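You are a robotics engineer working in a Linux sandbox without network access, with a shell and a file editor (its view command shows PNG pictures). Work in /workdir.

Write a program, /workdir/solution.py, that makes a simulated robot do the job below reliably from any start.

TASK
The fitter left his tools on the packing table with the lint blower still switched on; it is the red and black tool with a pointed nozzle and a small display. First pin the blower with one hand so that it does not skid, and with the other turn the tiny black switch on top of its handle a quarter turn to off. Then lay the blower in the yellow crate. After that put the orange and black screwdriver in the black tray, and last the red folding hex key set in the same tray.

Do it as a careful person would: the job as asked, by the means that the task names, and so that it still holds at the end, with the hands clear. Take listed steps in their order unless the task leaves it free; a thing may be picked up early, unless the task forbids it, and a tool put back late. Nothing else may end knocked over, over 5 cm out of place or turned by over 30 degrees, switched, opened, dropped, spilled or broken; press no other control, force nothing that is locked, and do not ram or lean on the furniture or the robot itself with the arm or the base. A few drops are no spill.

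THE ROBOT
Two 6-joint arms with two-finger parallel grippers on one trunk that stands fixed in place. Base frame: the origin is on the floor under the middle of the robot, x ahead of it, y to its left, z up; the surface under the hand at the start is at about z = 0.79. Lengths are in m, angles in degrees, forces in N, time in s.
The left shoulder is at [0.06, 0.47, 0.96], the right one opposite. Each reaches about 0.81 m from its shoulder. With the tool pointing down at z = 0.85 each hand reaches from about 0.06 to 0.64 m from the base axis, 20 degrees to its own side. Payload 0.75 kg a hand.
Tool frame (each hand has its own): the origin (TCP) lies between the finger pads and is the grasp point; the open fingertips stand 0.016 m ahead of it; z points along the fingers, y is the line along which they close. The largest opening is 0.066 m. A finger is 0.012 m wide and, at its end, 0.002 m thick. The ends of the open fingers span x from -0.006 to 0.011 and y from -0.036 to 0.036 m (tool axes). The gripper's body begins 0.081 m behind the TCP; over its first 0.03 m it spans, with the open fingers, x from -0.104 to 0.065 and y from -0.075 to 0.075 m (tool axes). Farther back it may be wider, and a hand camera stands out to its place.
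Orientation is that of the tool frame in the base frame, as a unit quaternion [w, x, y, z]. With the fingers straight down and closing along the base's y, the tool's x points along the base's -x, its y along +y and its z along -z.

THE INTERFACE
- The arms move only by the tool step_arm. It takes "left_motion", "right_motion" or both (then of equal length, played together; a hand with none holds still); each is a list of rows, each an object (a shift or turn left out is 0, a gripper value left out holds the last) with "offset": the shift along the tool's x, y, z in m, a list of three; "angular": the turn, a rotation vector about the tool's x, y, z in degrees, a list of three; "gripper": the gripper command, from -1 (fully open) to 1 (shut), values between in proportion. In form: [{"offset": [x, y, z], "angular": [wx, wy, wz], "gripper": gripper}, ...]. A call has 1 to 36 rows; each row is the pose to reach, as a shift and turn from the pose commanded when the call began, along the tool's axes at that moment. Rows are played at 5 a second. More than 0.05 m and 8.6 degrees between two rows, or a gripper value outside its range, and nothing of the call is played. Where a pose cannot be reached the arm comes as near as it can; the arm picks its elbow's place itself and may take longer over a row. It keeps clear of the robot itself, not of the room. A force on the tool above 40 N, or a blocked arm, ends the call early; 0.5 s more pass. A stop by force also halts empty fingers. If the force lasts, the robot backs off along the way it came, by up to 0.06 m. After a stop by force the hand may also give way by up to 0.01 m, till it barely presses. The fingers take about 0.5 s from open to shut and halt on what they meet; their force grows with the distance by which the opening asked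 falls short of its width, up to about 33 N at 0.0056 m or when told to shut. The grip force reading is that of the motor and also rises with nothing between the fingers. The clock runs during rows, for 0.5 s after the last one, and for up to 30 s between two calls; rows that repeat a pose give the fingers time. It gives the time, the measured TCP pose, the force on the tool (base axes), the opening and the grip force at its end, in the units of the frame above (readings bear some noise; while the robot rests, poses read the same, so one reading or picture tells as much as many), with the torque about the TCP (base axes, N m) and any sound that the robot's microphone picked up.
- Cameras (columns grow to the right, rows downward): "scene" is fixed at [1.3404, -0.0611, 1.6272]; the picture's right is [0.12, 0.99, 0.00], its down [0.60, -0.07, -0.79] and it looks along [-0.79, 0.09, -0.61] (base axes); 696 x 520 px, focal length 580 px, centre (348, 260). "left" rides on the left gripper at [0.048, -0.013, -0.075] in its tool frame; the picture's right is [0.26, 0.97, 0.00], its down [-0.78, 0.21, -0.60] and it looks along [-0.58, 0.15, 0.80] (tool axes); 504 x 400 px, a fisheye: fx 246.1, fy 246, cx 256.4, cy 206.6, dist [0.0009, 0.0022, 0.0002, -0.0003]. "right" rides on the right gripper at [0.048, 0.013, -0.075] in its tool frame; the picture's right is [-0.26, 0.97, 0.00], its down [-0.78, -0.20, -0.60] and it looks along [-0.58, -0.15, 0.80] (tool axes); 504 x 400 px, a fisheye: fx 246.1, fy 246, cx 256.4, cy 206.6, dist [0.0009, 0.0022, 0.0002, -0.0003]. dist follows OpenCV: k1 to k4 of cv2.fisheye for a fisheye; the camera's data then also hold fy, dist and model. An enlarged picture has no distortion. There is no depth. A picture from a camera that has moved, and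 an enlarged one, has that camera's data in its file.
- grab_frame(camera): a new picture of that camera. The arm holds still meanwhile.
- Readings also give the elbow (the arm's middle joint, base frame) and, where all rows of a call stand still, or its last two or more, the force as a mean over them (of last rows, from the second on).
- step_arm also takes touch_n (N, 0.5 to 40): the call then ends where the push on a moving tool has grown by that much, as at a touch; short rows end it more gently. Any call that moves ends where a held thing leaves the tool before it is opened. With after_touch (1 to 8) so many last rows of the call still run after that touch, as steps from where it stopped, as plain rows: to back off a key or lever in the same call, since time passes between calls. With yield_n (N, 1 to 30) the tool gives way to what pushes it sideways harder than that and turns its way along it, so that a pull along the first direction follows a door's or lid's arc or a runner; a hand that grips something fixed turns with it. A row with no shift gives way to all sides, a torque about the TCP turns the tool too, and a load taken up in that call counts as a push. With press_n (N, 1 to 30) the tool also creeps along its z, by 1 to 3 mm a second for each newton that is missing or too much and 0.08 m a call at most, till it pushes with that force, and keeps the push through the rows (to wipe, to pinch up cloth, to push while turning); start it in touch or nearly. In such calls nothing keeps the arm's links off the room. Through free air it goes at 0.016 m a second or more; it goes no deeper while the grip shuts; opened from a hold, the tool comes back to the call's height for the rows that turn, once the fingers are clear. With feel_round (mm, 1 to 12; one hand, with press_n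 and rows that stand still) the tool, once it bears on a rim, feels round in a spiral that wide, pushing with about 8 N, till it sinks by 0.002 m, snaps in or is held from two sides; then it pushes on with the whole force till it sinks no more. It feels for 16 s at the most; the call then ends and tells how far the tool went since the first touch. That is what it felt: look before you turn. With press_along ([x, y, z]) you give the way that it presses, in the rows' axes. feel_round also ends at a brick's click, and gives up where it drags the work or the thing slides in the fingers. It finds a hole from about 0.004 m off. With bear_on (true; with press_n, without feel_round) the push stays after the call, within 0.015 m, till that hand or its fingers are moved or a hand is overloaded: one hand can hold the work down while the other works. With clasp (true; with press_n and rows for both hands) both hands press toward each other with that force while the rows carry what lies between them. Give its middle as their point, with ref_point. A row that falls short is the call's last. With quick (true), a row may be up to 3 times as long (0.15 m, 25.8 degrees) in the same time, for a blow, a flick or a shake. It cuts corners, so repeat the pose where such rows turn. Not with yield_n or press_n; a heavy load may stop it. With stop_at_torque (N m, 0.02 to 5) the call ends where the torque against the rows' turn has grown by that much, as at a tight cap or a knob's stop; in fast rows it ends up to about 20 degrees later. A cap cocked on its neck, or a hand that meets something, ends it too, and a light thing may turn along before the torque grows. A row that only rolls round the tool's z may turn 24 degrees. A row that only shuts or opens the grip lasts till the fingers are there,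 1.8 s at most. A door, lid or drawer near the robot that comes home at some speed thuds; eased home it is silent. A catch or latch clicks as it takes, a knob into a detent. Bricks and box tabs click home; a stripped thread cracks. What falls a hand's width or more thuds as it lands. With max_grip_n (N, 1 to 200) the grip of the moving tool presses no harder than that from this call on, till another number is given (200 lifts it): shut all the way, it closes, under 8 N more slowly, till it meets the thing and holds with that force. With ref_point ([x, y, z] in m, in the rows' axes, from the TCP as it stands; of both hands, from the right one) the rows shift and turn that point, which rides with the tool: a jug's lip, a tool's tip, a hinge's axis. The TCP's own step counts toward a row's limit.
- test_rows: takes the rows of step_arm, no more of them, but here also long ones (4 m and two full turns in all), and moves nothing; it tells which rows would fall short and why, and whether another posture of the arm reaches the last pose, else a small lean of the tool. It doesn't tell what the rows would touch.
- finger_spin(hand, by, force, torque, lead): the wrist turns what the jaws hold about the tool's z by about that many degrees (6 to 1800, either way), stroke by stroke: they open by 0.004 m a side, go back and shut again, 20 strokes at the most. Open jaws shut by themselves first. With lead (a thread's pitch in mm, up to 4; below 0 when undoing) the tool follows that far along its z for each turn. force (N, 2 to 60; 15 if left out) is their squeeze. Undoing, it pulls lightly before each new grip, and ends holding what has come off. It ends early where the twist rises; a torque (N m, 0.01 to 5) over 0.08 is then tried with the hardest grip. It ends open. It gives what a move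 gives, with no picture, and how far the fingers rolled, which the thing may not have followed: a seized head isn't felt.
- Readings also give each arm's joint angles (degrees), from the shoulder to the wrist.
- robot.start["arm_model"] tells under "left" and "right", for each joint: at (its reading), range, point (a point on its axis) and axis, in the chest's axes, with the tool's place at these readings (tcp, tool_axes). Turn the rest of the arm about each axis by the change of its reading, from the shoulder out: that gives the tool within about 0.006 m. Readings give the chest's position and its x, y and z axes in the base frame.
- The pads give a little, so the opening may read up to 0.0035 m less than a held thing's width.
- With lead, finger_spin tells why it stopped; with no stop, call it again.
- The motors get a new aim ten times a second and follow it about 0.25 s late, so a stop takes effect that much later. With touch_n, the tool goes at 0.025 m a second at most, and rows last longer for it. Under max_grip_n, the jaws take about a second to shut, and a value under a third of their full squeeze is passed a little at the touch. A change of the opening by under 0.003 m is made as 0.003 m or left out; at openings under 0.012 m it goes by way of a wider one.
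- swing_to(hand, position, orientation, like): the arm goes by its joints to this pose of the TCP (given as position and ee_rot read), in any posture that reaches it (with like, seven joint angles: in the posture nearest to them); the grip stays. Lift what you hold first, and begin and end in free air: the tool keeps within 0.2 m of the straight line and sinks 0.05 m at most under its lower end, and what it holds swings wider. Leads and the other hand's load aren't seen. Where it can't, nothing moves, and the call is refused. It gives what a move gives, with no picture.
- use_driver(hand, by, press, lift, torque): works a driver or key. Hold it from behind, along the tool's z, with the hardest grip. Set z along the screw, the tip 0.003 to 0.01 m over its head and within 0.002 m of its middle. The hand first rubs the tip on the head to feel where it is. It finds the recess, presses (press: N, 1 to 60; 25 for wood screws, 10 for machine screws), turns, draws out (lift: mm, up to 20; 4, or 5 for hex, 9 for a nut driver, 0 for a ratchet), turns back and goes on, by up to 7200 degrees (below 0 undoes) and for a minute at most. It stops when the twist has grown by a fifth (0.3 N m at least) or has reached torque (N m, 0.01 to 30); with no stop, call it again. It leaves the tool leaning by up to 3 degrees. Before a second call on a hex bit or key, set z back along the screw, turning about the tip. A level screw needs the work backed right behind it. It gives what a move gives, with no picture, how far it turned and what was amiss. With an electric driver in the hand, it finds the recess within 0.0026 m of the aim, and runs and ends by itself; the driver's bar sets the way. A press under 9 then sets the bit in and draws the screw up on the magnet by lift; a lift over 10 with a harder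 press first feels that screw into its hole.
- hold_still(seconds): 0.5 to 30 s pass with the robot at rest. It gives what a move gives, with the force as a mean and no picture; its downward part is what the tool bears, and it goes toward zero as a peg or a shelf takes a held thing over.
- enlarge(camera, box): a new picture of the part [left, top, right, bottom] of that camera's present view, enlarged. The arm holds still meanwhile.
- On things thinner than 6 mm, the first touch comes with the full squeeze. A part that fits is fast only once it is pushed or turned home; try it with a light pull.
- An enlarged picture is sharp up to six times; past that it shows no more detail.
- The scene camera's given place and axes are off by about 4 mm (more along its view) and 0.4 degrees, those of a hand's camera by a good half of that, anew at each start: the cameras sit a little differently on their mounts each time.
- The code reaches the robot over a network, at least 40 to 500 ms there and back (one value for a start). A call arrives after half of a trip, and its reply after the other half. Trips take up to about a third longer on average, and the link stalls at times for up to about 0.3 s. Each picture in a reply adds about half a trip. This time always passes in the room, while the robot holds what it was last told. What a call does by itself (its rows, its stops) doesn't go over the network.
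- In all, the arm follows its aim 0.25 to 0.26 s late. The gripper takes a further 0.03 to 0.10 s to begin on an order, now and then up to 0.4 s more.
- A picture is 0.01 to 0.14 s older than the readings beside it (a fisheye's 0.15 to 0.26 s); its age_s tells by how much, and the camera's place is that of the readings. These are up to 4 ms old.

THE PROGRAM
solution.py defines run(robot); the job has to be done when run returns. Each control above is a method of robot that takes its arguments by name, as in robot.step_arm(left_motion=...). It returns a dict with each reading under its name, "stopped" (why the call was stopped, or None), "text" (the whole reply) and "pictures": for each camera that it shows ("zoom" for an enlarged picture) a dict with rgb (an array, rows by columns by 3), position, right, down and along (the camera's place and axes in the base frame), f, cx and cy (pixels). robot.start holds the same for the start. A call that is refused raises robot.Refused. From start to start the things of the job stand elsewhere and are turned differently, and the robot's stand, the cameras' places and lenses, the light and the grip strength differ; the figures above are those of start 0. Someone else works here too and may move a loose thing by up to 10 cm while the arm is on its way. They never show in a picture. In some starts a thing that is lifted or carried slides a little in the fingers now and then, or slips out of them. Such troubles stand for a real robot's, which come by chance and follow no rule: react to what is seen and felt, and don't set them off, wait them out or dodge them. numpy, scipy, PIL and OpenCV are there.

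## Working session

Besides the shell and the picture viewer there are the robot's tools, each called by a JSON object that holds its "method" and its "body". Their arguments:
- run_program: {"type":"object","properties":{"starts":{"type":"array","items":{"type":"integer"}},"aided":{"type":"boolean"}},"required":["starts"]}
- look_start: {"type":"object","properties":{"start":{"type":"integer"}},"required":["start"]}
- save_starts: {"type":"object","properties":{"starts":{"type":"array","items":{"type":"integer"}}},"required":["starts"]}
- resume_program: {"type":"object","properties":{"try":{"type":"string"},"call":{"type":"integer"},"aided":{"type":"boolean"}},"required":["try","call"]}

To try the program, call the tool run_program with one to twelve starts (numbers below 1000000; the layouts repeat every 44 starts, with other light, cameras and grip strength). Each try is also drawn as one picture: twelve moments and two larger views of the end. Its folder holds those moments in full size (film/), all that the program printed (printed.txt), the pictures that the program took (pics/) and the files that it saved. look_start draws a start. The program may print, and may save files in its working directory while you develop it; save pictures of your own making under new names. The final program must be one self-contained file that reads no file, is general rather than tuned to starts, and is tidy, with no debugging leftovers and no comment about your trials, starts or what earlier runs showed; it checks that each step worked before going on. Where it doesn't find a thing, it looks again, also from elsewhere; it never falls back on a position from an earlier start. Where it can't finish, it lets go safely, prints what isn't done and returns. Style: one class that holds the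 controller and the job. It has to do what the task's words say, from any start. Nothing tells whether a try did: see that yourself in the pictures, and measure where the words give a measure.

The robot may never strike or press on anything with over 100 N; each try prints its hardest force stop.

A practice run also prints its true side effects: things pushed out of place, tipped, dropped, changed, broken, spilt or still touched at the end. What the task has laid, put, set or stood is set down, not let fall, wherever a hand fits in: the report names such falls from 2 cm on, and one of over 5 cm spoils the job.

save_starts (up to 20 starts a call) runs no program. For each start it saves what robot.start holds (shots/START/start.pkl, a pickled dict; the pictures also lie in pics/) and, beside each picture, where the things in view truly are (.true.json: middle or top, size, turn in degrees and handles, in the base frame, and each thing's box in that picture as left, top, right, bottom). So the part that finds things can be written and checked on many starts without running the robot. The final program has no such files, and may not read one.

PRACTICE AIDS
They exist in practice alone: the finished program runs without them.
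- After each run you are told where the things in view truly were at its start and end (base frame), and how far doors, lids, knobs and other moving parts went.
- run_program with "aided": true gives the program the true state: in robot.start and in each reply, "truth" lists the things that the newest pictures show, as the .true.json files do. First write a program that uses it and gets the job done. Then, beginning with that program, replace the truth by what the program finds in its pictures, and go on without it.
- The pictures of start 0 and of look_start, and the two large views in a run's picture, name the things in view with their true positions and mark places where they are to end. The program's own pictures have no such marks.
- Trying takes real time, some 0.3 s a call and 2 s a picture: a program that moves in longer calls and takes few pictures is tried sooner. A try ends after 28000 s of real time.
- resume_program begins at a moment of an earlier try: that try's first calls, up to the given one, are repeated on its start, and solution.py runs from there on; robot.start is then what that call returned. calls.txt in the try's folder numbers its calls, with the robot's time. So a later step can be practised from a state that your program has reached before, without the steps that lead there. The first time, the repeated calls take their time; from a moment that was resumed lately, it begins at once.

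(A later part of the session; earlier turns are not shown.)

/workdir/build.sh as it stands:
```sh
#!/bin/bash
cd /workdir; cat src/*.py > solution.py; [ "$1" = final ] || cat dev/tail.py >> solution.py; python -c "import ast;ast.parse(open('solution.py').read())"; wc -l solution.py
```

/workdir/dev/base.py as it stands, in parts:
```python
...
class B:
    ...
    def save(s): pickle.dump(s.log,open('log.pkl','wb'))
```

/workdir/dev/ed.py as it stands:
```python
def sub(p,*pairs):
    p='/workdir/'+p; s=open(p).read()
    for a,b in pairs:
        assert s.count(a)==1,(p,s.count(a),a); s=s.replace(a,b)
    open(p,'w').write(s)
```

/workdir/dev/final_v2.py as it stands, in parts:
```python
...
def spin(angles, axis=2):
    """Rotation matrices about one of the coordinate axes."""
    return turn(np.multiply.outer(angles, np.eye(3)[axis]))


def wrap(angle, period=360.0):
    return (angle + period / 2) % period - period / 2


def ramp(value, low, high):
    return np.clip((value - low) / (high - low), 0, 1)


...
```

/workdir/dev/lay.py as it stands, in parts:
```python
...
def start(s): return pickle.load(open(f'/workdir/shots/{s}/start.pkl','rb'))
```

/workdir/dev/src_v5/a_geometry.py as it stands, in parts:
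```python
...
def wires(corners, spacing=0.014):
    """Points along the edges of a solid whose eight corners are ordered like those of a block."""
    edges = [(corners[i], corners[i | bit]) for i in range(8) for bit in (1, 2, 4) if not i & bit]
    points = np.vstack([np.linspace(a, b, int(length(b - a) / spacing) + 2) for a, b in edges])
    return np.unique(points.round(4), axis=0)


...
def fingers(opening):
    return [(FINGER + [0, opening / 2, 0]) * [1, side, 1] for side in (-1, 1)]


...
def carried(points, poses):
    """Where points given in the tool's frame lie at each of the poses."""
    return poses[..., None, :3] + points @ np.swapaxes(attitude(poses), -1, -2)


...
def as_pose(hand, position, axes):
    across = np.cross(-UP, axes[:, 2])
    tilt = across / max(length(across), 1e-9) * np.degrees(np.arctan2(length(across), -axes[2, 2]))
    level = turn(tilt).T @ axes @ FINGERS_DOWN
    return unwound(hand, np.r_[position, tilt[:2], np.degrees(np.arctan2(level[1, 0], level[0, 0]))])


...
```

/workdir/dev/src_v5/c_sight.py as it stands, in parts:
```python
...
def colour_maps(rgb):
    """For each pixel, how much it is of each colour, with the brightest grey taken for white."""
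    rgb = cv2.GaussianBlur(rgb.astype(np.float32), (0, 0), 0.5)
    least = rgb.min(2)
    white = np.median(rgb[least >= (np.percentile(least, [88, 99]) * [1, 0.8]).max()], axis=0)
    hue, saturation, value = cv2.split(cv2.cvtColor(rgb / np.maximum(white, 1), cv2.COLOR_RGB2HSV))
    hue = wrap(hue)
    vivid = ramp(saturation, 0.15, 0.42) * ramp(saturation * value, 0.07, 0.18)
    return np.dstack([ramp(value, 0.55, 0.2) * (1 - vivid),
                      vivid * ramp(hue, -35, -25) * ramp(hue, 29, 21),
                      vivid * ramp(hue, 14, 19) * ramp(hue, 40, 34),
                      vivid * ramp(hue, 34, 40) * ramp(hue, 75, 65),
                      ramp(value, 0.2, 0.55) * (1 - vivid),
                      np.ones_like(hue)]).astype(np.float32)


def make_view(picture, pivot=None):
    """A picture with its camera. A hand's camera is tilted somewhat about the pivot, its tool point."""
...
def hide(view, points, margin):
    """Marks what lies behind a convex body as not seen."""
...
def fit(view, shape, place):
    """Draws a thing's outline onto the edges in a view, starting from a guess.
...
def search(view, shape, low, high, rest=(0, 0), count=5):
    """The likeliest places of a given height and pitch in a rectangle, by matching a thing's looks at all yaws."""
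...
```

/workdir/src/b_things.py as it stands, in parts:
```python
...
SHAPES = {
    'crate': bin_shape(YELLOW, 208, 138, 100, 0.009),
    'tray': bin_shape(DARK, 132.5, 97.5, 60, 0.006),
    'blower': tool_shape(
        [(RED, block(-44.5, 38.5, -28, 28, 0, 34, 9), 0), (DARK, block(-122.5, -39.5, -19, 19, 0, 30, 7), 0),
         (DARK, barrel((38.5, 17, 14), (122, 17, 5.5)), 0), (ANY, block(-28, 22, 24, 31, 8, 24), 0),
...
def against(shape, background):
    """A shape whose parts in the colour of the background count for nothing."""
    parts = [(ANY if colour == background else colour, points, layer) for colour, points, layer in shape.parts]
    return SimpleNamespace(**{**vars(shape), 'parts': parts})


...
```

```bash
cd /workdir && cat src/b_things.py
```

```text
# ---------------------------------------------------------------- the things

DARK, RED, ORANGE, YELLOW, PALE, SEEN = range(6)
ANY = -1
SWITCH_X, SWITCH_TOP, SWITCH_GRIP, SWITCH_BLADE = -0.0825, 0.06, 0.064, 0.0105
ON, OFF, MARK_RADIUS = 45, 135, 0.0055
PIN_POINT = np.array([0.012, 0.0, 0.036])
BINS = ('crate', 'tray')
FLOOR = 0.004


def tool_shape(parts, bulk, grip, slack, width, reach=FULL_REACH, lever=1.0):
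    """A tool: its looks as (colour, points, layer), the blocks it fills, where and how wide it is gripped, how far
    an arm may stretch with its weight, and how far from the shoulder it is lifted with ease."""
    return SimpleNamespace(parts=parts, bulk=bulk, grip=grip, slack=slack, width=width, reach=reach, lever=lever,
                           period=360, grain=0.0035, points=np.vstack([wires(corners) for corners in bulk]))


def on_its_side(shape, angle):
    """A tool that has rolled over by a quarter turn."""
    axes = spin(angle, 0).T
    middle, _, half = solid(shape.bulk[0] @ axes)
    shift = [0, -middle[1], half[2] - middle[2]]
    return tool_shape([(colour, points @ axes + shift, 0) for colour, points, _ in shape.parts],
                      [corners @ axes + shift for corners in shape.bulk],
                      (shape.grip[0], 2 * half[2] - 0.013), shape.slack, 2 * half[1], shape.reach, shape.lever)


def bin_shape(colour, x, y, height, grain):
    """An open box with a rim, by its half sizes and height in millimetres."""
    parts = [(colour, block(-x, x, -y, y, height - 9.5, height), 1),
             (colour, block(8 - x, x - 8, 8 - y, y - 8, 0, height - 9.5), 0)]
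    walls = [block(-x, x, y - 15, y, 0, height), block(-x, x, -y, 15 - y, 0, height),
             block(x - 15, x, -y, y, 0, height), block(-x, 15 - x, -y, y, 0, height)]
    return SimpleNamespace(parts=parts, bulk=walls, period=180, grain=grain, inside=np.array([x - 15, y - 15]) / 1000,
                           height=height / 1000)


SHAPES = {
    'crate': bin_shape(YELLOW, 208, 138, 100, 0.009),
    'tray': bin_shape(DARK, 132.5, 97.5, 60, 0.006),
    'blower': tool_shape(
        [(RED, block(-44.5, 38.5, -28, 28, 0, 34, 9), 0), (DARK, block(-122.5, -39.5, -19, 19, 0, 30, 7), 0),
         (DARK, barrel((38.5, 17, 14), (122, 17, 5.5)), 0), (ANY, block(-28, 22, 24, 31, 8, 24), 0),
         (DARK, block(-28, 23, -14, 14, 34, 36), 1), (ANY, block(-25, 19.5, -10.4, 10.4, 36, 36.1), 2),
         (ANY, block(-90, -75, -7.5, 7.5, 30, 60), 1)],
        [block(-44.5, 38.5, -28, 28, 0, 36), block(-122.5, -44.5, -19, 19, 0, 30), block(38.5, 122, -10, 10, 5, 29),
         block(-90, -75, -8, 8, 30, 60)], grip=(-0.015, 0.022), slack=(0, -0.012, 0.012), width=0.056,
        reach=0.538, lever=0.6),
    'screwdriver': tool_shape(
        [(ORANGE, barrel((-102, 17.5, 8), (-97, 17, 15.5), (-88, 16.5, 17)), 0),
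         (ANY, barrel((-88, 16.5, 17), (-74, 16, 17)), 0),
         (DARK, barrel((-74, 16, 17), (-38, 13.5, 16), (-32, 13, 14.5)), 0),
         (ANY, barrel((-32, 13, 14.5), (-22, 12.5, 13)), 0),
         (ORANGE, barrel((-22, 12.5, 13), (-3, 11.5, 13), (1, 11, 4.5)), 0),
         (PALE, barrel((3, 11, 2.8), (84, 6, 2.8)), 0), (DARK, barrel((88, 6, 2.5), (99, 5, 2.5), (102, 5, 1)), 0)],
        [block(-102, 0, -17, 17, 0, 32), block(0, 102, -7, 7, 0, 14)], grip=(-0.055, 0.021), slack=(0,),
        width=0.032),
    'hex key set': tool_shape(
        [(RED, block(-52.3, 52.3, 14.6, 18, 0, 28, 1.4), 0), (RED, block(-52.3, 52.3, -18, -14.6, 0, 28, 1.4), 0),
         (ANY, block(-48, 48, -14.6, 14.6, 4, 25), 0), (YELLOW, block(-44, 34, -12.5, -4.5, 22, 26, 2), 1)],
        [block(-52.5, 52.5, -18, 18, 0, 28)], grip=(0.0, 0.022), slack=(0, -0.02, 0.02), width=0.036),
}
SIDES = {name: [on_its_side(SHAPES[name], angle) for angle in angles]
         for name, angles in {'blower': (90, -90), 'screwdriver': (), 'hex key set': (90,)}.items()}
BLOWER_ENDS = [tool_shape(SHAPES['blower'].parts, SHAPES['blower'].bulk, (along, 0.02), (0,), width)
               for along, width in ((-0.106, 0.038), (-0.06, 0.038), (0.062, 0.023))]


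def against(shape, background):
    """A shape whose parts in the colour of the background count for nothing."""
    parts = [(ANY if colour == background else colour, points, layer) for colour, points, layer in shape.parts]
    return SimpleNamespace(**{**vars(shape), 'parts': parts})


def origin(places):
    return np.stack([places[..., 0], places[..., 1], TABLE + places[..., 3]], -1)


def lie(places):
    """A thing's axes at these places."""
    return spin(places[..., 2]) @ spin(places[..., 4], 1)


def propped(place):
    """Whether a thing rests on a rim or on another thing."""
    return place[3] > 0.03 or abs(place[4]) > 6


def pose_on(places, relative):
    """The hand's poses for poses given in a thing's own frame."""
    position = origin(places) + (lie(places) @ relative[..., :3, None])[..., 0]
    tilt = relative[..., 3:5] + np.multiply.outer(places[..., 4], [0, 1])
    tilt = (spin(places[..., 2])[..., :2, :2] @ tilt[..., None])[..., 0]
    return np.concatenate([position, tilt, (places[..., 2] + relative[..., 5])[..., None]], -1)


def hold_on(place, pose, squared=True):
    """The hand's pose in a thing's frame after the fingers have shut on it, which centres it and may square it."""
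    axes = attitude(pose)
    along, _, height = (pose[:3] - origin(place)) @ lie(place)
    yaw = pose[5] - place[2]
    yaw = wrap(yaw - squared * wrap(yaw, 180))
    return np.r_[along, 0, height, 0, -place[4], yaw] + leaning(np.degrees(np.arctan2(-axes[2, 0], -axes[2, 2])), yaw)


def place_under(pose, hold):
    """The place on the table straight beneath a held thing."""
    axes = attitude(pose) @ attitude(hold).T
    return np.r_[(pose[:3] - axes @ hold[:3])[:2], np.degrees(np.arctan2(axes[1, 0], axes[0, 0])), 0, 0]


def in_hand(points, hold):
    """A held thing's points in the tool's frame."""
    return (points - hold[:3]) @ attitude(hold)


def bulk_of(shape, place):
    """The boxes that a thing fills, drawn out downward so that nothing seems to fit under it."""
    return [solid(np.vstack([corners, corners - 0.03 * UP]), origin(place), lie(place)) for corners in shape.bulk]


def bulk_of_hand(pose, opening):
    return [solid(corners, pose[:3], attitude(pose)) for corners in PALM + fingers(opening)]


def posed(points, place, pivot=None):
    """Where a thing's points lie. Two more values in its place tilt them about a pivot, as a tilted hand sees them."""
    points = origin(place)[..., None, :] + points @ np.swapaxes(lie(place), -1, -2)
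    return points if pivot is None else pivot + (points - pivot) @ turn([place[5], place[6], 0]).T
```

```bash
cd /workdir && cat > dev/t4528.py <<'EOF'
import sys, json, numpy as np
sys.path.insert(0,'/workdir')
from PIL import Image
import importlib
S=importlib.import_module(sys.argv[1] if len(sys.argv)>1 else 'solution')
from types import SimpleNamespace
CAM=np.array([0.048,0.013,-0.075])
Rc=np.array([[-0.26,0.97,0],[-0.78,-0.2,-0.6],[-0.58,-0.15,0.8]])
def load(run,n):
    j=json.load(open(f'runs/{run}/pics/{n:03d}_right.json')); j['rgb']=np.array(Image.open(f'runs/{run}/pics/{n:03d}_right.png').convert('RGB'))
    A=np.array([j['right'],j['down'],j['along']])
    T=A.T@Rc; u,_,v=np.linalg.svd(T); T=u@v
    tcp=np.array(j['position'])-T@CAM
    view=S.make_view(j,tcp); pose=S.as_pose('right',tcp,T)
    for c in S.fingers(0.068): S.hide(view,S.carried(S.wires(c),pose),5)
    return view,pose
if __name__=='__main__':
  for n in [141,142,144,146,149,151,155,158,160,162,168,171,174,176,178,180,183]:
    view,pose=load('045_start4528',n)
    sh=S.against(S.SHAPES['screwdriver'],S.PALE)
    g=np.array([0.294,-0.44,10,0,0.])
    cands=[g]+S.search(view,sh,g[:2]-0.13,g[:2]+0.13)
    fits=[S.fit(view,sh,p) for p in cands]
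    b=max(fits,key=lambda f:f.match*(f.visible>0.25))
    print(n,np.round(pose[:3],3),np.round(pose[3:]),'guess m%.2f v%.2f'%(fits[0].match,fits[0].visible),'best m%.2f v%.2f'%(b.match,b.visible),np.round(b.place*[1000,1000,1,1000,1]))
EOF
python3 dev/t4528.py; grep -n "" runs/045_start4528/calls.txt | sed -n 133,138p; ./build.sh
```

```text
141 [ 0.329 -0.434  0.989] [-1.  9.  7.] guess m0.99 v1.00 best m0.99 v1.00 [ 298. -462.   10.   -4.    0.]
142 [ 0.329 -0.434  0.989] [-1.  9.  7.] guess m0.98 v1.00 best m0.98 v1.00 [ 298. -462.   10.   -4.    0.]
144 [ 0.262 -0.474  0.907] [-1.  8. 10.] guess m0.62 v1.00 best m0.62 v1.00 [ 287. -456.   12.   -5.   -0.]
146 [ 0.24  -0.468  0.845] [-1.  7. 12.] guess m0.57 v1.00 best m0.58 v1.00 [ 284. -446.   13.   -0.   -0.]
149 [ 0.238 -0.468  0.883] [-1.  8. 12.] guess m0.54 v1.00 best m0.54 v1.00 [ 283. -453.   12.   -2.   -0.]
151 [ 0.238 -0.469  0.922] [-1. 14. 12.] guess m0.60 v1.00 best m0.61 v1.00 [ 281. -467.  372.   -1.   -0.]
155 [ 0.233 -0.472  0.843] [-1.  6. 11.] guess m0.50 v0.98 best m0.50 v0.98 [ 282. -445.   13.    2.   -0.]
158 [ 0.233 -0.472  0.884] [-1.  8. 12.] guess m0.53 v1.00 best m0.53 v1.00 [ 282. -453.   12.   -2.   -0.]
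160 [ 0.233 -0.472  0.923] [-1. 15. 12.] guess m0.59 v1.00 best m0.59 v1.00 [ 283. -459.   12.   -1.   -0.]
162 [ 0.233 -0.472  0.923] [-1. 15. 12.] guess m0.56 v1.00 best m0.56 v0.99 [ 283. -462.   12.   -1.   -0.]
168 [ 0.332 -0.461  0.992] [-0. 14.  1.] guess m0.10 v0.86 best m0.96 v1.00 [ 297. -476.   13.   -4.    0.]
171 [ 0.255 -0.484  0.903] [-0.  8.  1.] guess m0.53 v1.00 best m0.53 v1.00 [ 282. -459.   15.   -5.   -0.]
174 [ 0.254 -0.484  0.941] [ 0. 12.  1.] guess m0.19 v0.87 best m0.54 v1.00 [ 281. -469.   14.   -5.   -0.]
176 [ 0.254 -0.485  0.981] [ 1. 16.  1.] guess m0.19 v0.96 best m0.56 v1.00 [ 280. -486.  373.   -3.   -0.]
178 [ 0.235 -0.491  0.846] [1. 7. 1.] guess m0.62 v0.70 best m0.62 v0.70 [ 278. -450.   17.    3.   -0.]
180 [ 0.235 -0.49   0.885] [1. 8. 1.] guess m0.43 v1.00 best m0.46 v0.79 [ 188. -488.  199.   -4.   -0.]
183 [ 0.235 -0.49   0.926] [ 2. 14.  1.] guess m0.29 v0.68 best m0.50 v1.00 [ 277. -467.   14.   -5.   -0.]
133:133 265.3 s hold_still
134:134 265.7 s grab_frame
135:135 271.1 s step_arm
136:136 274.2 s step_arm
137:137 275.2 s swing_to
138:138 277.3 s step_arm
1439 solution.py
```

```bash
cd /workdir && cat src/a_geometry.py | sed -n 1,201p | grep -v '^$'; cat dev/ed.py; ls dev
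```

```text
"""Switch off the lint blower and lay it in the crate, then put the screwdriver and the hex keys in the tray.
Lengths are in metres and angles in degrees. A hand's pose is (x, y, z, tilt about x, tilt about y, yaw),
all zero angles being fingers down. A thing's place is (x, y, yaw, height above the table, pitch).
"""
import itertools
from collections import Counter
from functools import partial
from types import SimpleNamespace
import cv2
import numpy as np
from scipy.spatial.transform import Rotation
TABLE = 0.79
UP = np.array([0.0, 0.0, 1.0])
# ---------------------------------------------------------------- geometry
def turn(vectors):
    """Rotation matrices for rotation vectors."""
    vectors = np.asarray(vectors, float)
    return Rotation.from_rotvec(vectors.reshape(-1, 3), degrees=True).as_matrix().reshape(vectors.shape + (3,))
def spin(angles, axis=2):
    """Rotation matrices about one of the coordinate axes."""
    return turn(np.multiply.outer(angles, np.eye(3)[axis]))
def wrap(angle, period=360.0):
    return (angle + period / 2) % period - period / 2
def ramp(value, low, high):
    return np.clip((value - low) / (high - low), 0, 1)
def length(vectors):
    return np.linalg.norm(vectors, axis=-1)
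def grid(*values):
    """All combinations of the values, one to a row."""
    return np.array(list(itertools.product(*values)), float)
def block(x0, x1, y0, y1, z0, z1, radius=0):
    """Points that span a box with rounded edges, given in millimetres."""
    ways = grid((0, 1), (0, 1), (0, 1))[1:] if radius else np.ones((1, 3))
    middle = np.array([x0 + x1, y0 + y1, z0 + z1]) / 2
    corner = np.array([x1 - x0, y1 - y0, z1 - z0]) / 2 - radius + radius * ways / length(ways)[:, None]
    return np.vstack([middle + corner * sign for sign in grid((-1, 1), (-1, 1), (-1, 1))]) / 1000
def barrel(*rings):
    """Points that span a round body along x, given as rings (x, height, radius) in millimetres."""
    a = np.linspace(0, 2 * np.pi, 12, endpoint=False)
    return np.vstack([np.c_[np.full(12, x), r * np.cos(a), z + r * np.sin(a)] for x, z, r in rings]) / 1000
def wires(corners, spacing=0.014):
    """Points along the edges of a solid whose eight corners are ordered like those of a block."""
    edges = [(corners[i], corners[i | bit]) for i in range(8) for bit in (1, 2, 4) if not i & bit]
    points = np.vstack([np.linspace(a, b, int(length(b - a) / spacing) + 2) for a, b in edges])
    return np.unique(points.round(4), axis=0)
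def solid(corners, position=np.zeros(3), axes=np.eye(3)):
    """The box round some points, carried to a position and turned: its middle, axes and half sizes."""
    low, high = corners.min(0), corners.max(0)
    return position + axes @ (low + high) / 2, axes, (high - low) / 2
def clearance(points, solids):
    """How near each set of points comes to any of the solids."""
    gap = np.full(points.shape[:-2], 1.0)
    low, high = points.reshape(-1, 3).min(0), points.reshape(-1, 3).max(0)
    for middle, axes, half in solids:
        if length(middle - np.clip(middle, low, high)) < length(half) + 0.06:
            beyond = np.abs((points - middle) @ axes) - half
            gap = np.minimum(gap, (length(np.maximum(beyond, 0)) + np.minimum(beyond.max(-1), 0)).min(-1))
    return gap
# ---------------------------------------------------------------- the arms
SHOULDER = {'left': np.array([0.06, 0.47, 0.96]), 'right': np.array([0.06, -0.47, 0.96])}
UPPER_ARM, FOREARM, HAND = 0.3059, 0.3, 0.1997
SHORT_REACH, EASY_REACH, FULL_REACH, BENT_ELBOW = 0.535, 0.572, 0.594, 58
FINGERS_DOWN = np.diag([-1.0, 1.0, -1.0])
FLANGE = np.array([[0.0, 0.0, 1.0], [0.0, 1.0, 0.0], [-1.0, 0.0, 0.0]])
WIDEST, EMPTY, LEEWAY, FINGERTIP = 0.066, 0.004, 0.01, 0.017
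PALM = [block(-28, 22, -75, 75, -118, -81), block(-104, -55, -25, 25, -140, -81),
        block(45, 65, -26, 26, -100, -75), block(-30, 30, -30, 30, -230, -118)]
FINGER = np.array([[-22, 7, -76], [-0.5, 0, 17], [-22, 36, -76], [-0.5, 2, 17],
                   [27, 2, -76], [7.5, 0, 17], [27, 37, -76], [7.5, 2, 17]]) / 1000
PALM_POINTS = np.vstack([wires(corners) for corners in PALM])
def fingers(opening):
    return [(FINGER + [0, opening / 2, 0]) * [1, side, 1] for side in (-1, 1)]
def finger_points(opening):
    return np.vstack([wires(corners) for corners in fingers(opening)])
def attitude(poses):
    """The tool's axes at these poses."""
    return turn(poses[..., 3:] * [1, 1, 0]) @ spin(poses[..., 5]) @ FINGERS_DOWN
def pointing(poses):
    """The direction of the fingers at these poses."""
    tilt = np.radians(poses[..., 3:5])
    sine = np.sinc(length(tilt) / np.pi)
    return np.stack([-sine * tilt[..., 1], sine * tilt[..., 0], -np.cos(length(tilt))], -1)
def leaning(angle, towards):
    """The change of pose that points the fingers by an angle towards a compass direction."""
    angle, towards = np.broadcast_arrays(angle, np.radians(towards))
    zero = np.zeros(angle.shape)
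    return np.stack([zero, zero, zero, angle * np.sin(towards), -angle * np.cos(towards), zero], -1)
def shifted(poses, offset):
    return np.concatenate([poses[..., :3] + offset, poses[..., 3:]], -1)
def carried(points, poses):
    """Where points given in the tool's frame lie at each of the poses."""
    return poses[..., None, :3] + points @ np.swapaxes(attitude(poses), -1, -2)
def bearing(hand, poses):
    return np.degrees(np.arctan2(poses[..., 1] - SHOULDER[hand][1], poses[..., 0] - SHOULDER[hand][0]))
def unwound(hand, poses):
    """The same poses with the yaw that the wrist reaches without passing its stop."""
    poses = np.array(poses, float)
    poses[..., 5] = bearing(hand, poses) + wrap(poses[..., 5] - bearing(hand, poses))
    return poses
def as_pose(hand, position, axes):
    across = np.cross(-UP, axes[:, 2])
    tilt = across / max(length(across), 1e-9) * np.degrees(np.arctan2(length(across), -axes[2, 2]))
    level = turn(tilt).T @ axes @ FINGERS_DOWN
    return unwound(hand, np.r_[position, tilt[:2], np.degrees(np.arctan2(level[1, 0], level[0, 0]))])
def arm_joints(hand, poses):
    """Swivel, shoulder and elbow angles, and the wrist's distance from the shoulder."""
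    wrist = poses[..., :3] - HAND * pointing(poses) - SHOULDER[hand]
    span = length(wrist)
    elbow = np.arccos(np.clip((span ** 2 - UPPER_ARM ** 2 - FOREARM ** 2) / (2 * UPPER_ARM * FOREARM), -1, 1))
    shoulder = -np.arcsin(wrist[..., 2] / span) - np.arctan2(FOREARM * np.sin(elbow),
                                                             UPPER_ARM + FOREARM * np.cos(elbow))
    return np.degrees(np.stack([np.arctan2(wrist[..., 1], wrist[..., 0]), shoulder, elbow], -1)), span
def joints(hand, poses):
    """All six joint angles."""
    arm = arm_joints(hand, poses)[0]
    forearm = spin(arm[..., 0]) @ spin(arm[..., 1] + arm[..., 2], 1)
    wrist = np.swapaxes(forearm, -1, -2) @ attitude(poses) @ FLANGE.T
    angles = np.stack([np.arctan2(wrist[..., 1, 0], -wrist[..., 2, 0]), np.arccos(np.clip(wrist[..., 0, 0], -1, 1)),
                       np.arctan2(wrist[..., 0, 1], wrist[..., 0, 2])], -1)
    return np.concatenate([arm, np.degrees(angles)], -1)
def tool_at(hand, q):
    """The tool's position and axes for six joint angles."""
    upper = spin(q[0]) @ spin(q[1], 1)
    forearm = upper @ spin(q[2], 1)
    axes = forearm @ spin(q[3], 0) @ spin(q[4], 1) @ spin(q[5], 0) @ FLANGE
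    return SHOULDER[hand] + UPPER_ARM * upper[:, 0] + FOREARM * forearm[:, 0] + HAND * axes[:, 2], axes
def within_reach(hand, poses, reach):
    """The poses, leant along the arm as little as brings them into its range, and that lean (inf if none does)."""
    leans = np.arange(-24, 45.0)
    arm, span = arm_joints(hand, poses[..., None, :] + leaning(leans, bearing(hand, poses)[..., None]))
    room = np.minimum(reach - span, 0.003 * (arm[..., 1] + 97))
    spare = np.minimum(room / (np.abs(np.gradient(room, axis=-1)) + 1e-9), 1)
    needed = np.where(room > 0, np.maximum(np.abs(leans) - spare, 0), np.inf)
    lean = np.nan_to_num(needed.min(-1), posinf=0) * np.sign(leans[needed.argmin(-1)])
    return poses + leaning(lean, bearing(hand, poses)), needed.min(-1)
def joint_lag(poses, hand):
    """How far each joint rests behind its command after turning backward (first row) or forward (second)."""
    radius = length(poses[:2] - SHOULDER[hand][:2])
    return np.array([[-0.15, 0.4 - 4.85 * radius, -0.4, -0.1, -0.5, -0.2],
                     [0.15, 1.35 - 2.1 * radius, 0.6, 0.3, 0.2, 0.2]])
def sub(p,*pairs):
    p='/workdir/'+p; s=open(p).read()
    for a,b in pairs:
        assert s.count(a)==1,(p,s.count(a),a); s=s.replace(a,b)
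    open(p,'w').write(s)
a1.py
a2.py
ba.py
base.py
d_job_v1.txt
data.py
e1.py
e2.py
e3.py
ed.py
er.py
f1.py
f2.py
f3.py
f4.py
f5.py
final_v1.py
final_v2.py
g1.py
g2.py
g3.py
g4.py
grip.py
hack.py
hex4422.png
kin.py
lag.py
lay.py
lib.py
m.png
m1.png
m1.py
m2.png
m_blower.png
m_crate.png
m_screwdriver.png
m_set.png
m_tray.png
mm.py
montage.py
mv.py
o1.txt
o2.txt
p1.py
p1_s1.txt
p1_s2.txt
p1a.txt
p1b.txt
p1c.txt
p1d.txt
p2.py
p2a.txt
p2b.txt
p3.py
p4.py
reach.py
s1.py
s2.py
s3.py
s4.py
s5.py
s6.py
s7.py
s8.py
sd4528.png
shapes.py
show.sh
sl.py
solution_015.py
src_v2
src_v3
src_v4
src_v5
sum.py
t1.py
t4528.py
tab.py
tail.py
tips.py
tips2.py
tray4422.png
vis.py
z1.py
z10.py
z11.py
z2.py
z3.py
z4.py
z5.py
z6.py
z7.py
z8.py
z9.py
```

{"method": "resume_program", "body": {"try": "045_start4528", "call": 110, "aided": true}}

```text
start 4528: the program ran to its end; ended at 761 s after 238 calls; force stops 1, the hardest at 48 N; side effects: none; picture: runs/046_start4528/film.png
truly, at the start (base frame, m): lint blower middle [0.441, -0.163, 0.807], turned -91.0 degrees; lint blower switch middle [0.442, -0.081, 0.835], turned to 90.0 degrees (shut 0.0, open 90.0); steamed yarn crate top [0.412, 0.269, 0.794], turned -42.0 degrees; cross screwdriver middle [0.293, -0.437, 0.805], turned 10.0 degrees; condensate tray top [0.535, -0.662, 0.794], turned 147.0 degrees; hex key set middle [0.553, -0.356, 0.804], turned -50.0 degrees; steamed yarn crate middle [0.412, 0.269, 0.84], turned -42.0 degrees; condensate tray middle [0.535, -0.662, 0.82], turned 147.0 degrees; wax ring middle [0.65, -0.196, 0.798], turned -90.0 degrees
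truly, at the end (base frame, m): lint blower middle [0.449, 0.273, 0.811], turned -28.0 degrees; lint blower switch middle [0.376, 0.311, 0.839], turned to 0.0 degrees (shut 0.0, open 90.0); steamed yarn crate top [0.412, 0.269, 0.794], turned -42.0 degrees; cross screwdriver middle [0.294, -0.442, 0.805], turned 11.0 degrees; condensate tray top [0.535, -0.662, 0.794], turned 147.0 degrees; hex key set middle [0.553, -0.356, 0.804], turned -50.0 degrees; steamed yarn crate middle [0.412, 0.269, 0.84], turned -42.0 degrees
truly, parts that move: lint blower switch turns from 0 (shut) to 90 (open) degrees: 90 at the start, -0 to 90 on the way, 0 at the end
Trying again: the blower slipped out of the left hand.
Trying again: the right hand does not see the screwdriver lying still.
Trying again: the right hand does not see the screwdriver lying still.
Trying again: the right hand was held up.
Trying again: the right hand does not see the screwdriver lying still.
Trying again: the right hand does not see the screwdriver lying still.
Trying again: the right hand does not see the screwdriver lying still.
Trying again: the right hand does not see the screwdriver lying still.
Not done: put the screwdriver in the tray, put the hex key set in the tray.
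t761
```

```bash
cd /workdir && cat dev/hack.py | head -40; ls -d runs/*/ | wc -l
```

```text
_init0=Job.__init__
def _i(self,robot):
    _init0(self,robot); self.switched_off=True; self.stowed={'screwdriver','hex key set'}
Job.__init__=_i
235
```

```bash
cd /workdir && n=$(grep -n "held up" runs/046_start4528/log.txt | head -1 | cut -d: -f1); sed -n "$((n-22)),$((n+6))p" runs/046_start4528/log.txt | cut -c1-190; python3 - <<'EOF'
import pickle,numpy as np
L=pickle.load(open('/workdir/runs/046_start4528/log.pkl','rb'))
for i,l in enumerate(L):
    if l['now'].get('stopped') and l['control']=='step_arm':
        for k in (i-3,i-2,i-1,i):
            print(L[k]['n'],L[k]['control'],L[k]['now']['right_joint angles'],L[k]['now']['right_elbow'])
        print(l['now']['text'][:900])
print(pickle.load(open('/workdir/shots/0/start.pkl','rb'))['arm_model']['right'])
EOF
```

```text
!! the right hand does not see the screwdriver lying still
160 t608.8 stow/locate/<genexpr>/look_at/travel/move R 6 [329 -459 990][-1 13 3] F[-12 -0 -5] Tz0.01 w66.0/0  err[-0.8 1.8 0.3]
   recognise #161 screwdriver [294.2 -466.7 10.3 -5.8] tilt[-0.6 0.0] m0.96 v1.00 err[1.2 -29.7 0.3]
   recognise #162 screwdriver [297.6 -468.6 10.2 -6.3] tilt[-0.1 0.9] m0.96 v1.00 err[4.6 -31.6 0.2]
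   plan_transfer right screwdriver 7.7 [-55 0 21][0 8 0]
163 t612.5 stow/pick/grasp/approach/travel/move R 7 [255 -478 900][-1 8 10] F[12 -1 0] Tz-0.07 w56.0/0  err[-1.2 -1.6 -3.0]
   recognise #164 screwdriver [286.1 -458.0 11.8 -5.9] tilt[1.1 -0.0] m0.60 v1.00 err[-6.9 -21.0 1.8]
165 t616.7 stow/pick/grasp/approach/go/move R 7 [237 -468 843][-1 8 12] F[3 -2 8] Tz0.13 w56.0/0  err[-0.3 0.4 0.2]
   recognise #166 screwdriver None
167 t621.0 stow/pick/grasp/approach/watch/rise/go/move R 7 [240 -468 884][-1 7 12] F[-1 2 -11] Tz0.04 w56.0/0  err[2.7 0.8 0.6]
   recognise #168 screwdriver None
169 t625.0 stow/pick/grasp/approach/watch/rise/go/move R 6 [240 -467 923][-0 13 12] F[-0 -1 -10] Tz-0.08 w56.0/0  err[0.0 1.1 -0.8]
   recognise #170 screwdriver [281.6 -461.9 11.7 -4.7] tilt[0.4 -1.0] m0.58 v1.00 err[-11.4 -24.9 1.7]
   recognise #172 screwdriver [282.0 -462.6 11.6 -4.2] tilt[0.7 -0.8] m0.58 v0.99 err[-11.0 -25.6 1.6]
173 t632.7 stow/pick/grasp/approach/go/move R 8 [233 -476 844][-1 7 11] F[2 2 8] Tz-0.04 w56.0/0  err[0.7 -2.3 -1.1]
   recognise #174 screwdriver None
175 t636.9 stow/pick/grasp/approach/watch/rise/go/move R 7 [233 -476 885][-1 8 12] F[-1 -2 -10] Tz0.08 w56.0/0  err[-0.3 -0.4 1.5]
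   recognise #176 screwdriver None
177 t641.0 stow/pick/grasp/approach/watch/rise/go/move R 6 [233 -474 925][-1 15 12] F[-10 -1 -5] Tz0.05 w56.0/0  err[-0.2 1.5 -0.5]
   recognise #178 screwdriver [281.4 -462.9 11.6 -3.5] tilt[0.5 -0.5] m0.59 v1.00 err[-11.6 -25.9 1.6]
   recognise #180 screwdriver [281.5 -462.9 11.5 -3.4] tilt[0.5 -0.4] m0.55 v1.00 err[-11.5 -25.9 1.5]
181 t649.7 stow/pick/grasp/settle/move R 16 [226 -471 828][0 8 11] F[-2 4 5] Tz-0.04 w56.8/2 STOP the force on the tool passed its limit at 48  stops so far: 1, the hardest at 48 N err[-1.7 
!! the right hand was held up
182 t652.7 recover/withdraw/rise/go/move R 11 [231 -472 965][-0 20 12] F[-1 -1 -9] Tz-0.04 w56.0/0  stops so far: 1, the hardest at 48 N err[4.9 -1.0 4.8]
183 t653.8 recover/withdraw/swing R 0 [231 -472 965][-1 20 12] F[0 0 4] Tz0.00 w56.0/0  stops so far: 1, the hardest at 48 N
184 t656.1 stow/locate/<genexpr>/look_at/travel/move R 7 [329 -462 994][1 13 2] F[-12 -1 -5] Tz0.04 w66.0/0  stops so far: 1, the hardest at 48 N err[-1.2 -0.4 3.6]
   recognise #185 screwdriver [292.1 -470.4 12.6 -5.1] tilt[-0.8 -0.4] m0.96 v1.00 err[-1.9 -28.4 1.6]
   recognise #186 screwdriver [295.7 -473.2 12.5 -5.8] tilt[0.0 0.6] m0.98 v1.00 err[1.7 -31.2 1.5]
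   plan_transfer right screwdriver 9.1 [-55 0 21][2 7 -12]
77 step_arm [68.6, -17.6, 0.0, 105.3, 0.5, 97.7, -0.6] [0.048, -0.5021, 1.2643]
78 step_arm [68.6, -17.6, 0.0, 105.3, 0.5, 97.7, -0.6] [0.048, -0.5021, 1.2643]
79 step_arm [68.6, -17.6, 0.0, 105.3, 0.5, 97.7, -0.6] [0.048, -0.5021, 1.2643]
80 step_arm [68.6, -17.6, 0.0, 105.3, 0.5, 97.7, -0.6] [0.048, -0.5021, 1.2643]
clock: 444.9
left_position: [0.3523, -0.0068, 0.8602]
left_ee_rot: [0.063, 0.379, 0.923, -0.011]
left_force: [0.7, 1.2, 0.0]
left_wrist_torque: [-0.08, 0.03, 0.0]
left_width: 0.0
left_finger_force: 20.2
left_joint angles: [59.7, 42.9, 0.0, 62.8, -3.6, 67.9, 16.2]
left_elbow: [0.185, 0.256, 1.1391]
right_position: [0.1487, -0.2392, 1.0772]
right_ee_rot: [-0.041, -0.568, 0.822, -0.022]
right_force: [1.2, 2.3, 2.5]
right_wrist_torque: [-0.01, 0.12, 0.02]
right_width: 0.066
right_finger_force: 0.1
right_joint angles: [68.6, -17.6, 0.0, 105.3, 0.5, 97.7, -0.6]
right_elbow: [0.048, -0.5021, 1.2643]
left joints allow a turn about the tool's z of: [190.0, -160.0]
chest position: [-0.0, -0.0, 0.9598]
chest axes: [[1.0, 0.0, 0.0], [0.0, 1.0, 0.0], [0.0, 0.0, 1.0]]
stopped in row 8 (left hand): the held thing left the tool; the commanded pose is now the measured one
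178 grab_frame [-0.5, -18.4, 0.0, 137.5, -0.7, 75.8, -12.1] [0.0221, -0.47, 1.2629]
179 hold_still [-0.6, -18.4, 0.0, 137.4, -0.7, 75.8, -12.1] [0.0221, -0.47, 1.2629]
180 grab_frame [-0.6, -18.4, 0.0, 137.4, -0.7, 75.8, -12.1] [0.0221, -0.47, 1.2629]
181 step_arm [-0.3, -8.7, 0.0, 151.7, 0.0, 45.1, -11.8] [0.074, -0.47, 1.266]
clock: 649.7
left_position: [0.149, 0.2411, 1.0806]
left_ee_rot: [-0.032, 0.567, 0.823, 0.02]
left_force: [0.4, -0.2, -0.4]
left_wrist_torque: [-0.2, -0.05, 0.01]
left_width: 0.0658
left_finger_force: 0.1
left_joint angles: [68.6, -18.5, 0.0, 105.4, 0.2, 97.4, -0.6]
left_elbow: [0.046, 0.5061, 1.2633]
right_position: [0.2259, -0.4709, 0.8283]
right_ee_rot: [-0.07, -0.099, 0.993, 0.007]
right_force: [-1.9, 4.0, 4.7]
right_wrist_torque: [0.45, -0.08, -0.04]
right_width: 0.0568
right_finger_force: 2.0
right_joint angles: [-0.3, -8.7, 0.0, 151.7, 0.0, 45.1, -11.8]
right_elbow: [0.074, -0.47, 1.266]
right joints allow a turn about the tool's z of: [180.0, -160.0]
chest position: [-0.0001, 0.0002, 0.9598]
chest axes: [[1.0, 0.0, 0.0001], [0.0, 1.0, -0.0003], [-0.0001, 0.0003, 1.0]]
stops so far: 1, the hardest at 48 N
stopped in row 14 (right hand): the force on the tool passed its limit at 48
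{'at': [59.87, 12.17, 0.0, 66.76, -0.01, 101.8, 59.79], 'range': [[-175.0, 175.0], [-104.0, 70.0], [0.0, 0.0], [2.0, 178.0], [-175.0, 175.0], [-105.0, 126.0], [-175.0, 175.0]], 'point': [[0.06, -0.47, -0.0481], [0.06, -0.47, 0.0], [0.06, -0.47, 0.0], [0.121, -0.365, 0.2807], [0.2195, -0.1952, 0.3191], [0.2688, -0.1103, 0.3383], [0.2681, -0.1115, 0.2336]], 'axis': [[0.0, 0.0, 1.0], [-0.8649, 0.502, 0.0], [0.0, 0.0, 0.0], [-0.8649, 0.502, 0.0], [0.4927, 0.8488, 0.192], [-0.8648, 0.502, -0.0003], [-0.0062, -0.0111, -0.9999]], 'slides': [False, False, False, False, False, False, False], 'tcp': [0.2676, -0.1125, 0.1386], 'tool_axes': [[-1.0, -0.0005, 0.0054], [-0.0006, 0.9999, -0.0111], [-0.0054, -0.0111, -0.9999]]}
```

```bash
cd /workdir && cat > dev/t4528b.py <<'EOF'
import sys; sys.path.insert(0,'/workdir/dev')
from t4528 import *
import cv2
rows=[]
for n in (146,171):
    view,pose=load('045_start4528',n)
    m=view.maps
    crop=(slice(20,230),slice(170,360))
    tiles=[view.rgb[crop]]+[np.dstack([np.uint8(255*m[crop][...,c])]*3) for c in (S.DARK,S.RED,S.ORANGE,S.PALE)]
    rows.append(np.hstack(tiles))
    rgb=cv2.GaussianBlur(view.rgb.astype(np.float32),(0,0),1.5); least=rgb.min(2)
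    white=np.median(rgb[least >= (np.percentile(least, [88, 99]) * [1, 0.8]).max()], axis=0)
    hsv=cv2.cvtColor(rgb/white,cv2.COLOR_RGB2HSV)
    for name,(x,y) in ({'butt':(255,78),'buttL':(238,95),'collar':(298,220),'floor':(200,82),'floor2':(420,80)} if n==146 else {'butt':(245,60),'collar':(292,157),'floor':(200,70)}).items(): print(n,name,np.round(hsv[y,x],2))
Image.fromarray(np.vstack(rows)).save('dev/m.png')
EOF
python3 dev/t4528b.py; sed -n 1,60p dev/p1.py | cut -c1-200
```

```text
146 butt [25.74  0.79  0.73]
146 buttL [25.93  0.78  0.7 ]
146 collar [22.41  0.64  0.87]
146 floor [15.98  0.42  0.42]
146 floor2 [19.03  0.64  0.33]
171 butt [24.57  0.72  0.8 ]
171 collar [22.31  0.65  0.92]
171 floor [15.89  0.41  0.45]
from lib import *; from lay import *; import time
class R: pass
class Sim(Job):
    def pick(s,name,plan): s.grasp(name,plan)
    def grasp(s,name,plan):
        hand=plan.hand; s.o+=' SLIDE%.0f'%(1000*plan.grip[0]) if plan.shape is not SHAPES[name] else ''
        P=s.reached(hand,pose_on(s.places[name],plan.grip),plan.limit); s.load[hand]=SimpleNamespace(name=name,shape=SHAPES[name],hold=hold_on(s.places[name],P))
        s.o+=' %s%.0f(a%.0f p%.0f l%.0f)'%(hand[0],plan.cost,wrap(plan.grip[5],180),length(plan.grip[3:5]),within_reach(hand,pose_on(s.places[name],plan.grip),s.stretch(plan.limit))[1])
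    def carry(s,hand,sp,co,h):
        spots=sp,co
        l=s.load[hand]; c,spot=s.plan_release(hand,l.name,l.shape,l.hold,*spots); P=s.reached(hand,pose_on(spot,l.hold))
        s.o+='g%.0f'%(1000*clearance(carried(finger_points(SHAPES[l.name].width+LEEWAY),P)[None],s.things(l.name))[0]); return spot
    def review_hold(s,h): pass
    def set_down(s,hand,spot,*a): s.places[s.load[hand].name]=spot; s.load[hand]=None
def mk(s):
    r=R(); r.start=dict(start(s))
    for h in OTHER:
        r.start[h+'_position']=REST[h][:3]; x,y,z,w=Rotation.from_matrix(attitude(REST[h])).as_quat(); r.start[h+'_ee_rot']=[w,x,y,z]
    j=Sim(r); T=truth(s); j.places={n:tplace(T[NAMES[n]]) for n in SHAPES}; j.o=''; return j
def jolt(j,n,rng):
    for _ in range(99):
        a=rng.uniform(0,7); p=j.places[n]+[.09*np.cos(a),.09*np.sin(a),0,0,0]
        if clearance(posed(SHAPES[n].points,p)[None],j.things(n))[0]>.02 and .24<p[0]<.68: j.places[n]=p; return
def twice(j,*a):
    try: return j.arrange(*a)
    except Setback: j.o+=' FULL'; return j.arrange(*a)
if __name__=='__main__':
  seed=int(sys.argv[3]) if len(sys.argv)>3 else 0; rng=np.random.default_rng(seed)
  for s in range(int(sys.argv[1]),int(sys.argv[2])):
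    j=mk(s); t=time.time()
    try:
        if seed: jolt(j,'blower',rng)
        p=twice(j,'blower',j.plan_switch); j.o+=' sw%.0f'%p.cost
        for n,b in STOWAGE.items():
            if seed and n!='blower': jolt(j,n,rng)
            h=nearest_hand(j.places[b]); j.o+=' |'
            j.pick(n,twice(j,n,lambda:j.plan_transfer(h,n,*j.spots_in(n,b)))); j.set_down(h,j.carry(h,*j.spots_in(n,b),0)); j.stowed.add(n)
    except Setback as e: j.o+=' FAIL %s'%{k:j.places[k][:3].round(2).tolist() for k in STOWAGE}
    print('%2d'%s,j.o,'%.0fs'%(time.time()-t),flush=True)
```

View /workdir/dev/m.png

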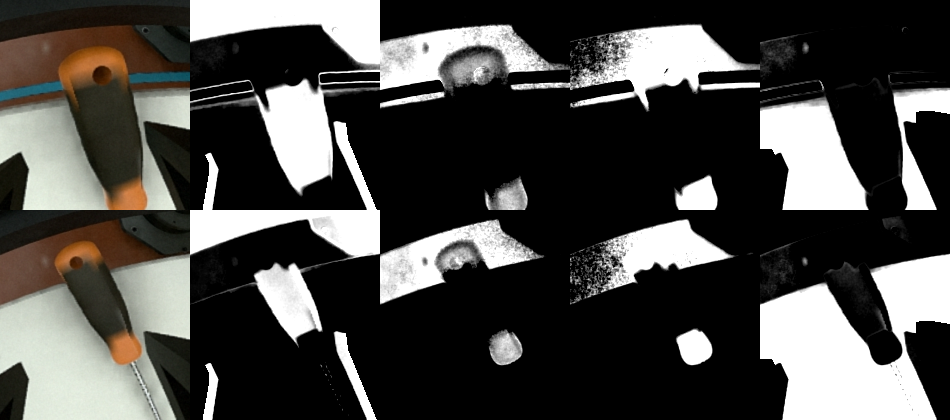

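```bash
cd /workdir && nproc && cp dev/final_v2.py dev/v2mod.py && python3 - <<'EOF'
import sys; sys.path.insert(0,'dev')
from ed import sub
sub('src/c_sight.py',("vivid * ramp(hue, 14, 19) * ramp(hue, 40, 34),","vivid * ramp(hue, 14, 19) * ramp(hue, 40, 34) * (0.45 + 0.55 * glow),"),
("""    vivid = ramp(saturation, 0.15, 0.42) * ramp(saturation * value, 0.07, 0.18)
""","""    vivid = ramp(saturation, 0.15, 0.42) * ramp(saturation * value, 0.07, 0.18)
    glow = ramp(saturation * value, 0.24, 0.4)
"""),
('''"""For each pixel, how much it is of each colour, with the brightest grey taken for white."""''',
'''"""For each pixel, how much it is of each colour, with the brightest grey taken for white. A dull orange, like
    the floor's, counts for less than a glowing one."""'''))
EOF
./build.sh final; python3 dev/t4528.py
cat > dev/t_or.py <<'EOF'
import sys,glob,pickle,json,os,numpy as np
os.environ['OMP_NUM_THREADS']='1'
sys.path[:0]=['/workdir','/workdir/dev']
from PIL import Image
import v2mod as A, solution as B
from multiprocessing import Pool
from scipy.spatial.transform import Rotation
import cv2; cv2.setNumThreads(1)
def pose(S,now,h):
    w,x,y,z=now[h+'_ee_rot']; return S.as_pose(h,now[h+'_position'],Rotation.from_quat([x,y,z,w]).as_matrix())
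def one(run):
    out=[]
    try: L=pickle.load(open(run+'/log.pkl','rb'))
    except Exception: return out
    js={}
    for f in sorted(glob.glob(run+'/pics/*_right.json')):
        j=json.load(open(f)); js.setdefault(tuple(np.round(j['position'],3)),f)
    seen=set()
    for a,b in zip(L,L[1:]):
        if a['control']!='grab_frame' or 'right' not in a['pictures'] or 'screwdriver' not in a['places'] or a['load']: continue
        p=b['places']['screwdriver']
        if np.allclose(p,a['places']['screwdriver']) or len(p)!=5: continue
        pic=dict(a['pictures']['right']); f=js.get(tuple(np.round(pic['position'],3)))
        if not f or f in seen: continue
        seen.add(f); pic['rgb']=np.array(Image.open(f[:-4]+'png').convert('RGB'))
        tray=b['places'].get('tray'); inside=tray is not None and (np.abs((p[:2]-tray[:2])@A.spin(tray[2])[:2,:2])<[.128,.093]).all()
        r=[]
        for S in (A,B):
            P=pose(S,a['now'],'right'); v=S.make_view(pic,P[:3])
            for c in S.fingers(a['now']['right_width']+0.002): S.hide(v,S.carried(S.wires(c),P),5)
            sh=S.against(S.SHAPES['screwdriver'],S.DARK if inside else S.PALE)
            g=S.fit(v,sh,p+[0.003,-0.003,2,0,0])
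            c=S.search(v,sh,p[:2]-0.13,p[:2]+0.13) if len(out)%3==0 else None
            rank=-2 if c is None else next((k for k,q in enumerate(c) if np.hypot(*(q[:2]-p[:2]))<0.02 and abs(S.wrap(q[2]-p[2]))<20),-1)
            r+=[g.match,g.visible,*g.place[:4],rank]
        out.append((f,inside,P[2],*r))
    return out
if __name__=='__main__':
    runs=sorted(os.path.dirname(f) for f in glob.glob('runs/0[34]*/log.pkl'))
    with Pool(os.cpu_count()) as pool: R=[x for o in pool.map(one,runs,1) for x in o]
    pickle.dump(R,open('dev/t_or.pkl','wb'))
    M=np.array([r[1:] for r in R],float)
    for ins in (0,1):
        m=M[M[:,0]==ins]; a,b=m[:,2:9],m[:,9:16]
        print('inside',ins,len(m),'match old',np.percentile(a[:,0],[0,1,5,50]).round(2),'new',np.percentile(b[:,0],[0,1,5,50]).round(2),
          'dxy mm',np.percentile(1000*np.hypot(*(a[:,2:4]-b[:,2:4]).T),[50,95,99,100]).round(1),'dz',np.percentile(1000*(b[:,5]-a[:,5]),[1,50,99]).round(1),
          'search miss old/new',(a[:,6]==-1).sum(),(b[:,6]==-1).sum(),'of',(a[:,6]>-2).sum())
    for r in sorted(R,key=lambda r:r[10]-r[3])[:6]: print(r[0],r[1],'%.2f -> %.2f v%.2f'%(r[3],r[10],r[11]))
EOF
time python3 dev/t_or.py
```

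```text
2
1375 solution.py
141 [ 0.329 -0.434  0.989] [-1.  9.  7.] guess m0.98 v1.00 best m0.99 v1.00 [ 297. -472.   10.   -3.   -0.]
142 [ 0.329 -0.434  0.989] [-1.  9.  7.] guess m0.98 v1.00 best m0.98 v1.00 [ 297. -472.   10.   -3.   -0.]
144 [ 0.262 -0.474  0.907] [-1.  8. 10.] guess m0.95 v1.00 best m0.95 v1.00 [ 297. -451.   12.   -7.    0.]
146 [ 0.24  -0.468  0.845] [-1.  7. 12.] guess m0.94 v1.00 best m0.94 v1.00 [ 294. -443.   13.   -7.   -0.]
149 [ 0.238 -0.468  0.883] [-1.  8. 12.] guess m0.96 v1.00 best m0.96 v1.00 [ 296. -450.   12.   -6.   -0.]
151 [ 0.238 -0.469  0.922] [-1. 14. 12.] guess m0.94 v1.00 best m0.96 v1.00 [ 296. -456.   12.   -7.    0.]
155 [ 0.233 -0.472  0.843] [-1.  6. 11.] guess m0.95 v0.92 best m0.95 v0.92 [ 294. -442.   13.   -7.   -0.]
158 [ 0.233 -0.472  0.884] [-1.  8. 12.] guess m0.96 v1.00 best m0.96 v1.00 [ 295. -449.   12.   -7.   -0.]
160 [ 0.233 -0.472  0.923] [-1. 15. 12.] guess m0.93 v1.00 best m0.96 v1.00 [ 296. -455.   12.   -6.    0.]
162 [ 0.233 -0.472  0.923] [-1. 15. 12.] guess m0.94 v0.99 best m0.94 v1.00 [ 296. -455.   12.   -7.    0.]
168 [ 0.332 -0.461  0.992] [-0. 14.  1.] guess m0.36 v0.91 best m0.97 v1.00 [ 294. -477.   13.   -5.   -0.]
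171 [ 0.255 -0.484  0.903] [-0.  8.  1.] guess m0.93 v1.00 best m0.94 v1.00 [ 297. -459.   14.   -8.    0.]
174 [ 0.254 -0.484  0.941] [ 0. 12.  1.] guess m0.20 v0.87 best m0.89 v1.00 [ 293. -467.   14.   -8.   -0.]
176 [ 0.254 -0.485  0.981] [ 1. 16.  1.] guess m0.18 v0.95 best m0.90 v1.00 [ 293. -474.   13.   -7.   -0.]
178 [ 0.235 -0.491  0.846] [1. 7. 1.] guess m0.81 v0.68 best m0.81 v0.68 [ 290. -445.   17.   -4.   -0.]
180 [ 0.235 -0.49   0.885] [1. 8. 1.] guess m0.41 v1.00 best m0.89 v0.95 [ 295. -453.   15.   -8.    0.]
183 [ 0.235 -0.49   0.926] [ 2. 14.  1.] guess m0.29 v0.67 best m0.87 v1.00 [ 289. -458.   14.   -8.   -0.]
inside 0 64 match old [0.54 0.54 0.57 0.95] new [0.58 0.71 0.88 0.95] dxy mm [ 0.9 14.7 15.5 15.5] dz [-4.1 -1.   0.1] search miss old/new 0 0 of 22
inside 1 17 match old [0.8  0.81 0.82 0.91] new [0.83 0.83 0.83 0.92] dxy mm [1.1 2.5 2.7 2.7] dz [-2.5 -1.7 -0. ] search miss old/new 0 0 of 10
runs/041_start1344/pics/141_right.json False 0.81 -> 0.78 v1.00
runs/032_start1101/pics/196_right.json True 0.92 -> 0.90 v0.89
runs/032_start1101/pics/122_right.json False 0.99 -> 0.98 v0.80
runs/046_start4528/pics/270_right.json False 0.60 -> 0.58 v0.87
runs/041_start1355/pics/101_right.json False 1.00 -> 0.98 v0.86
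runs/041_start1353/pics/124_right.json False 0.96 -> 0.94 v0.88
real	0m50.359s
user	1m19.624s
sys	0m0.693s
```

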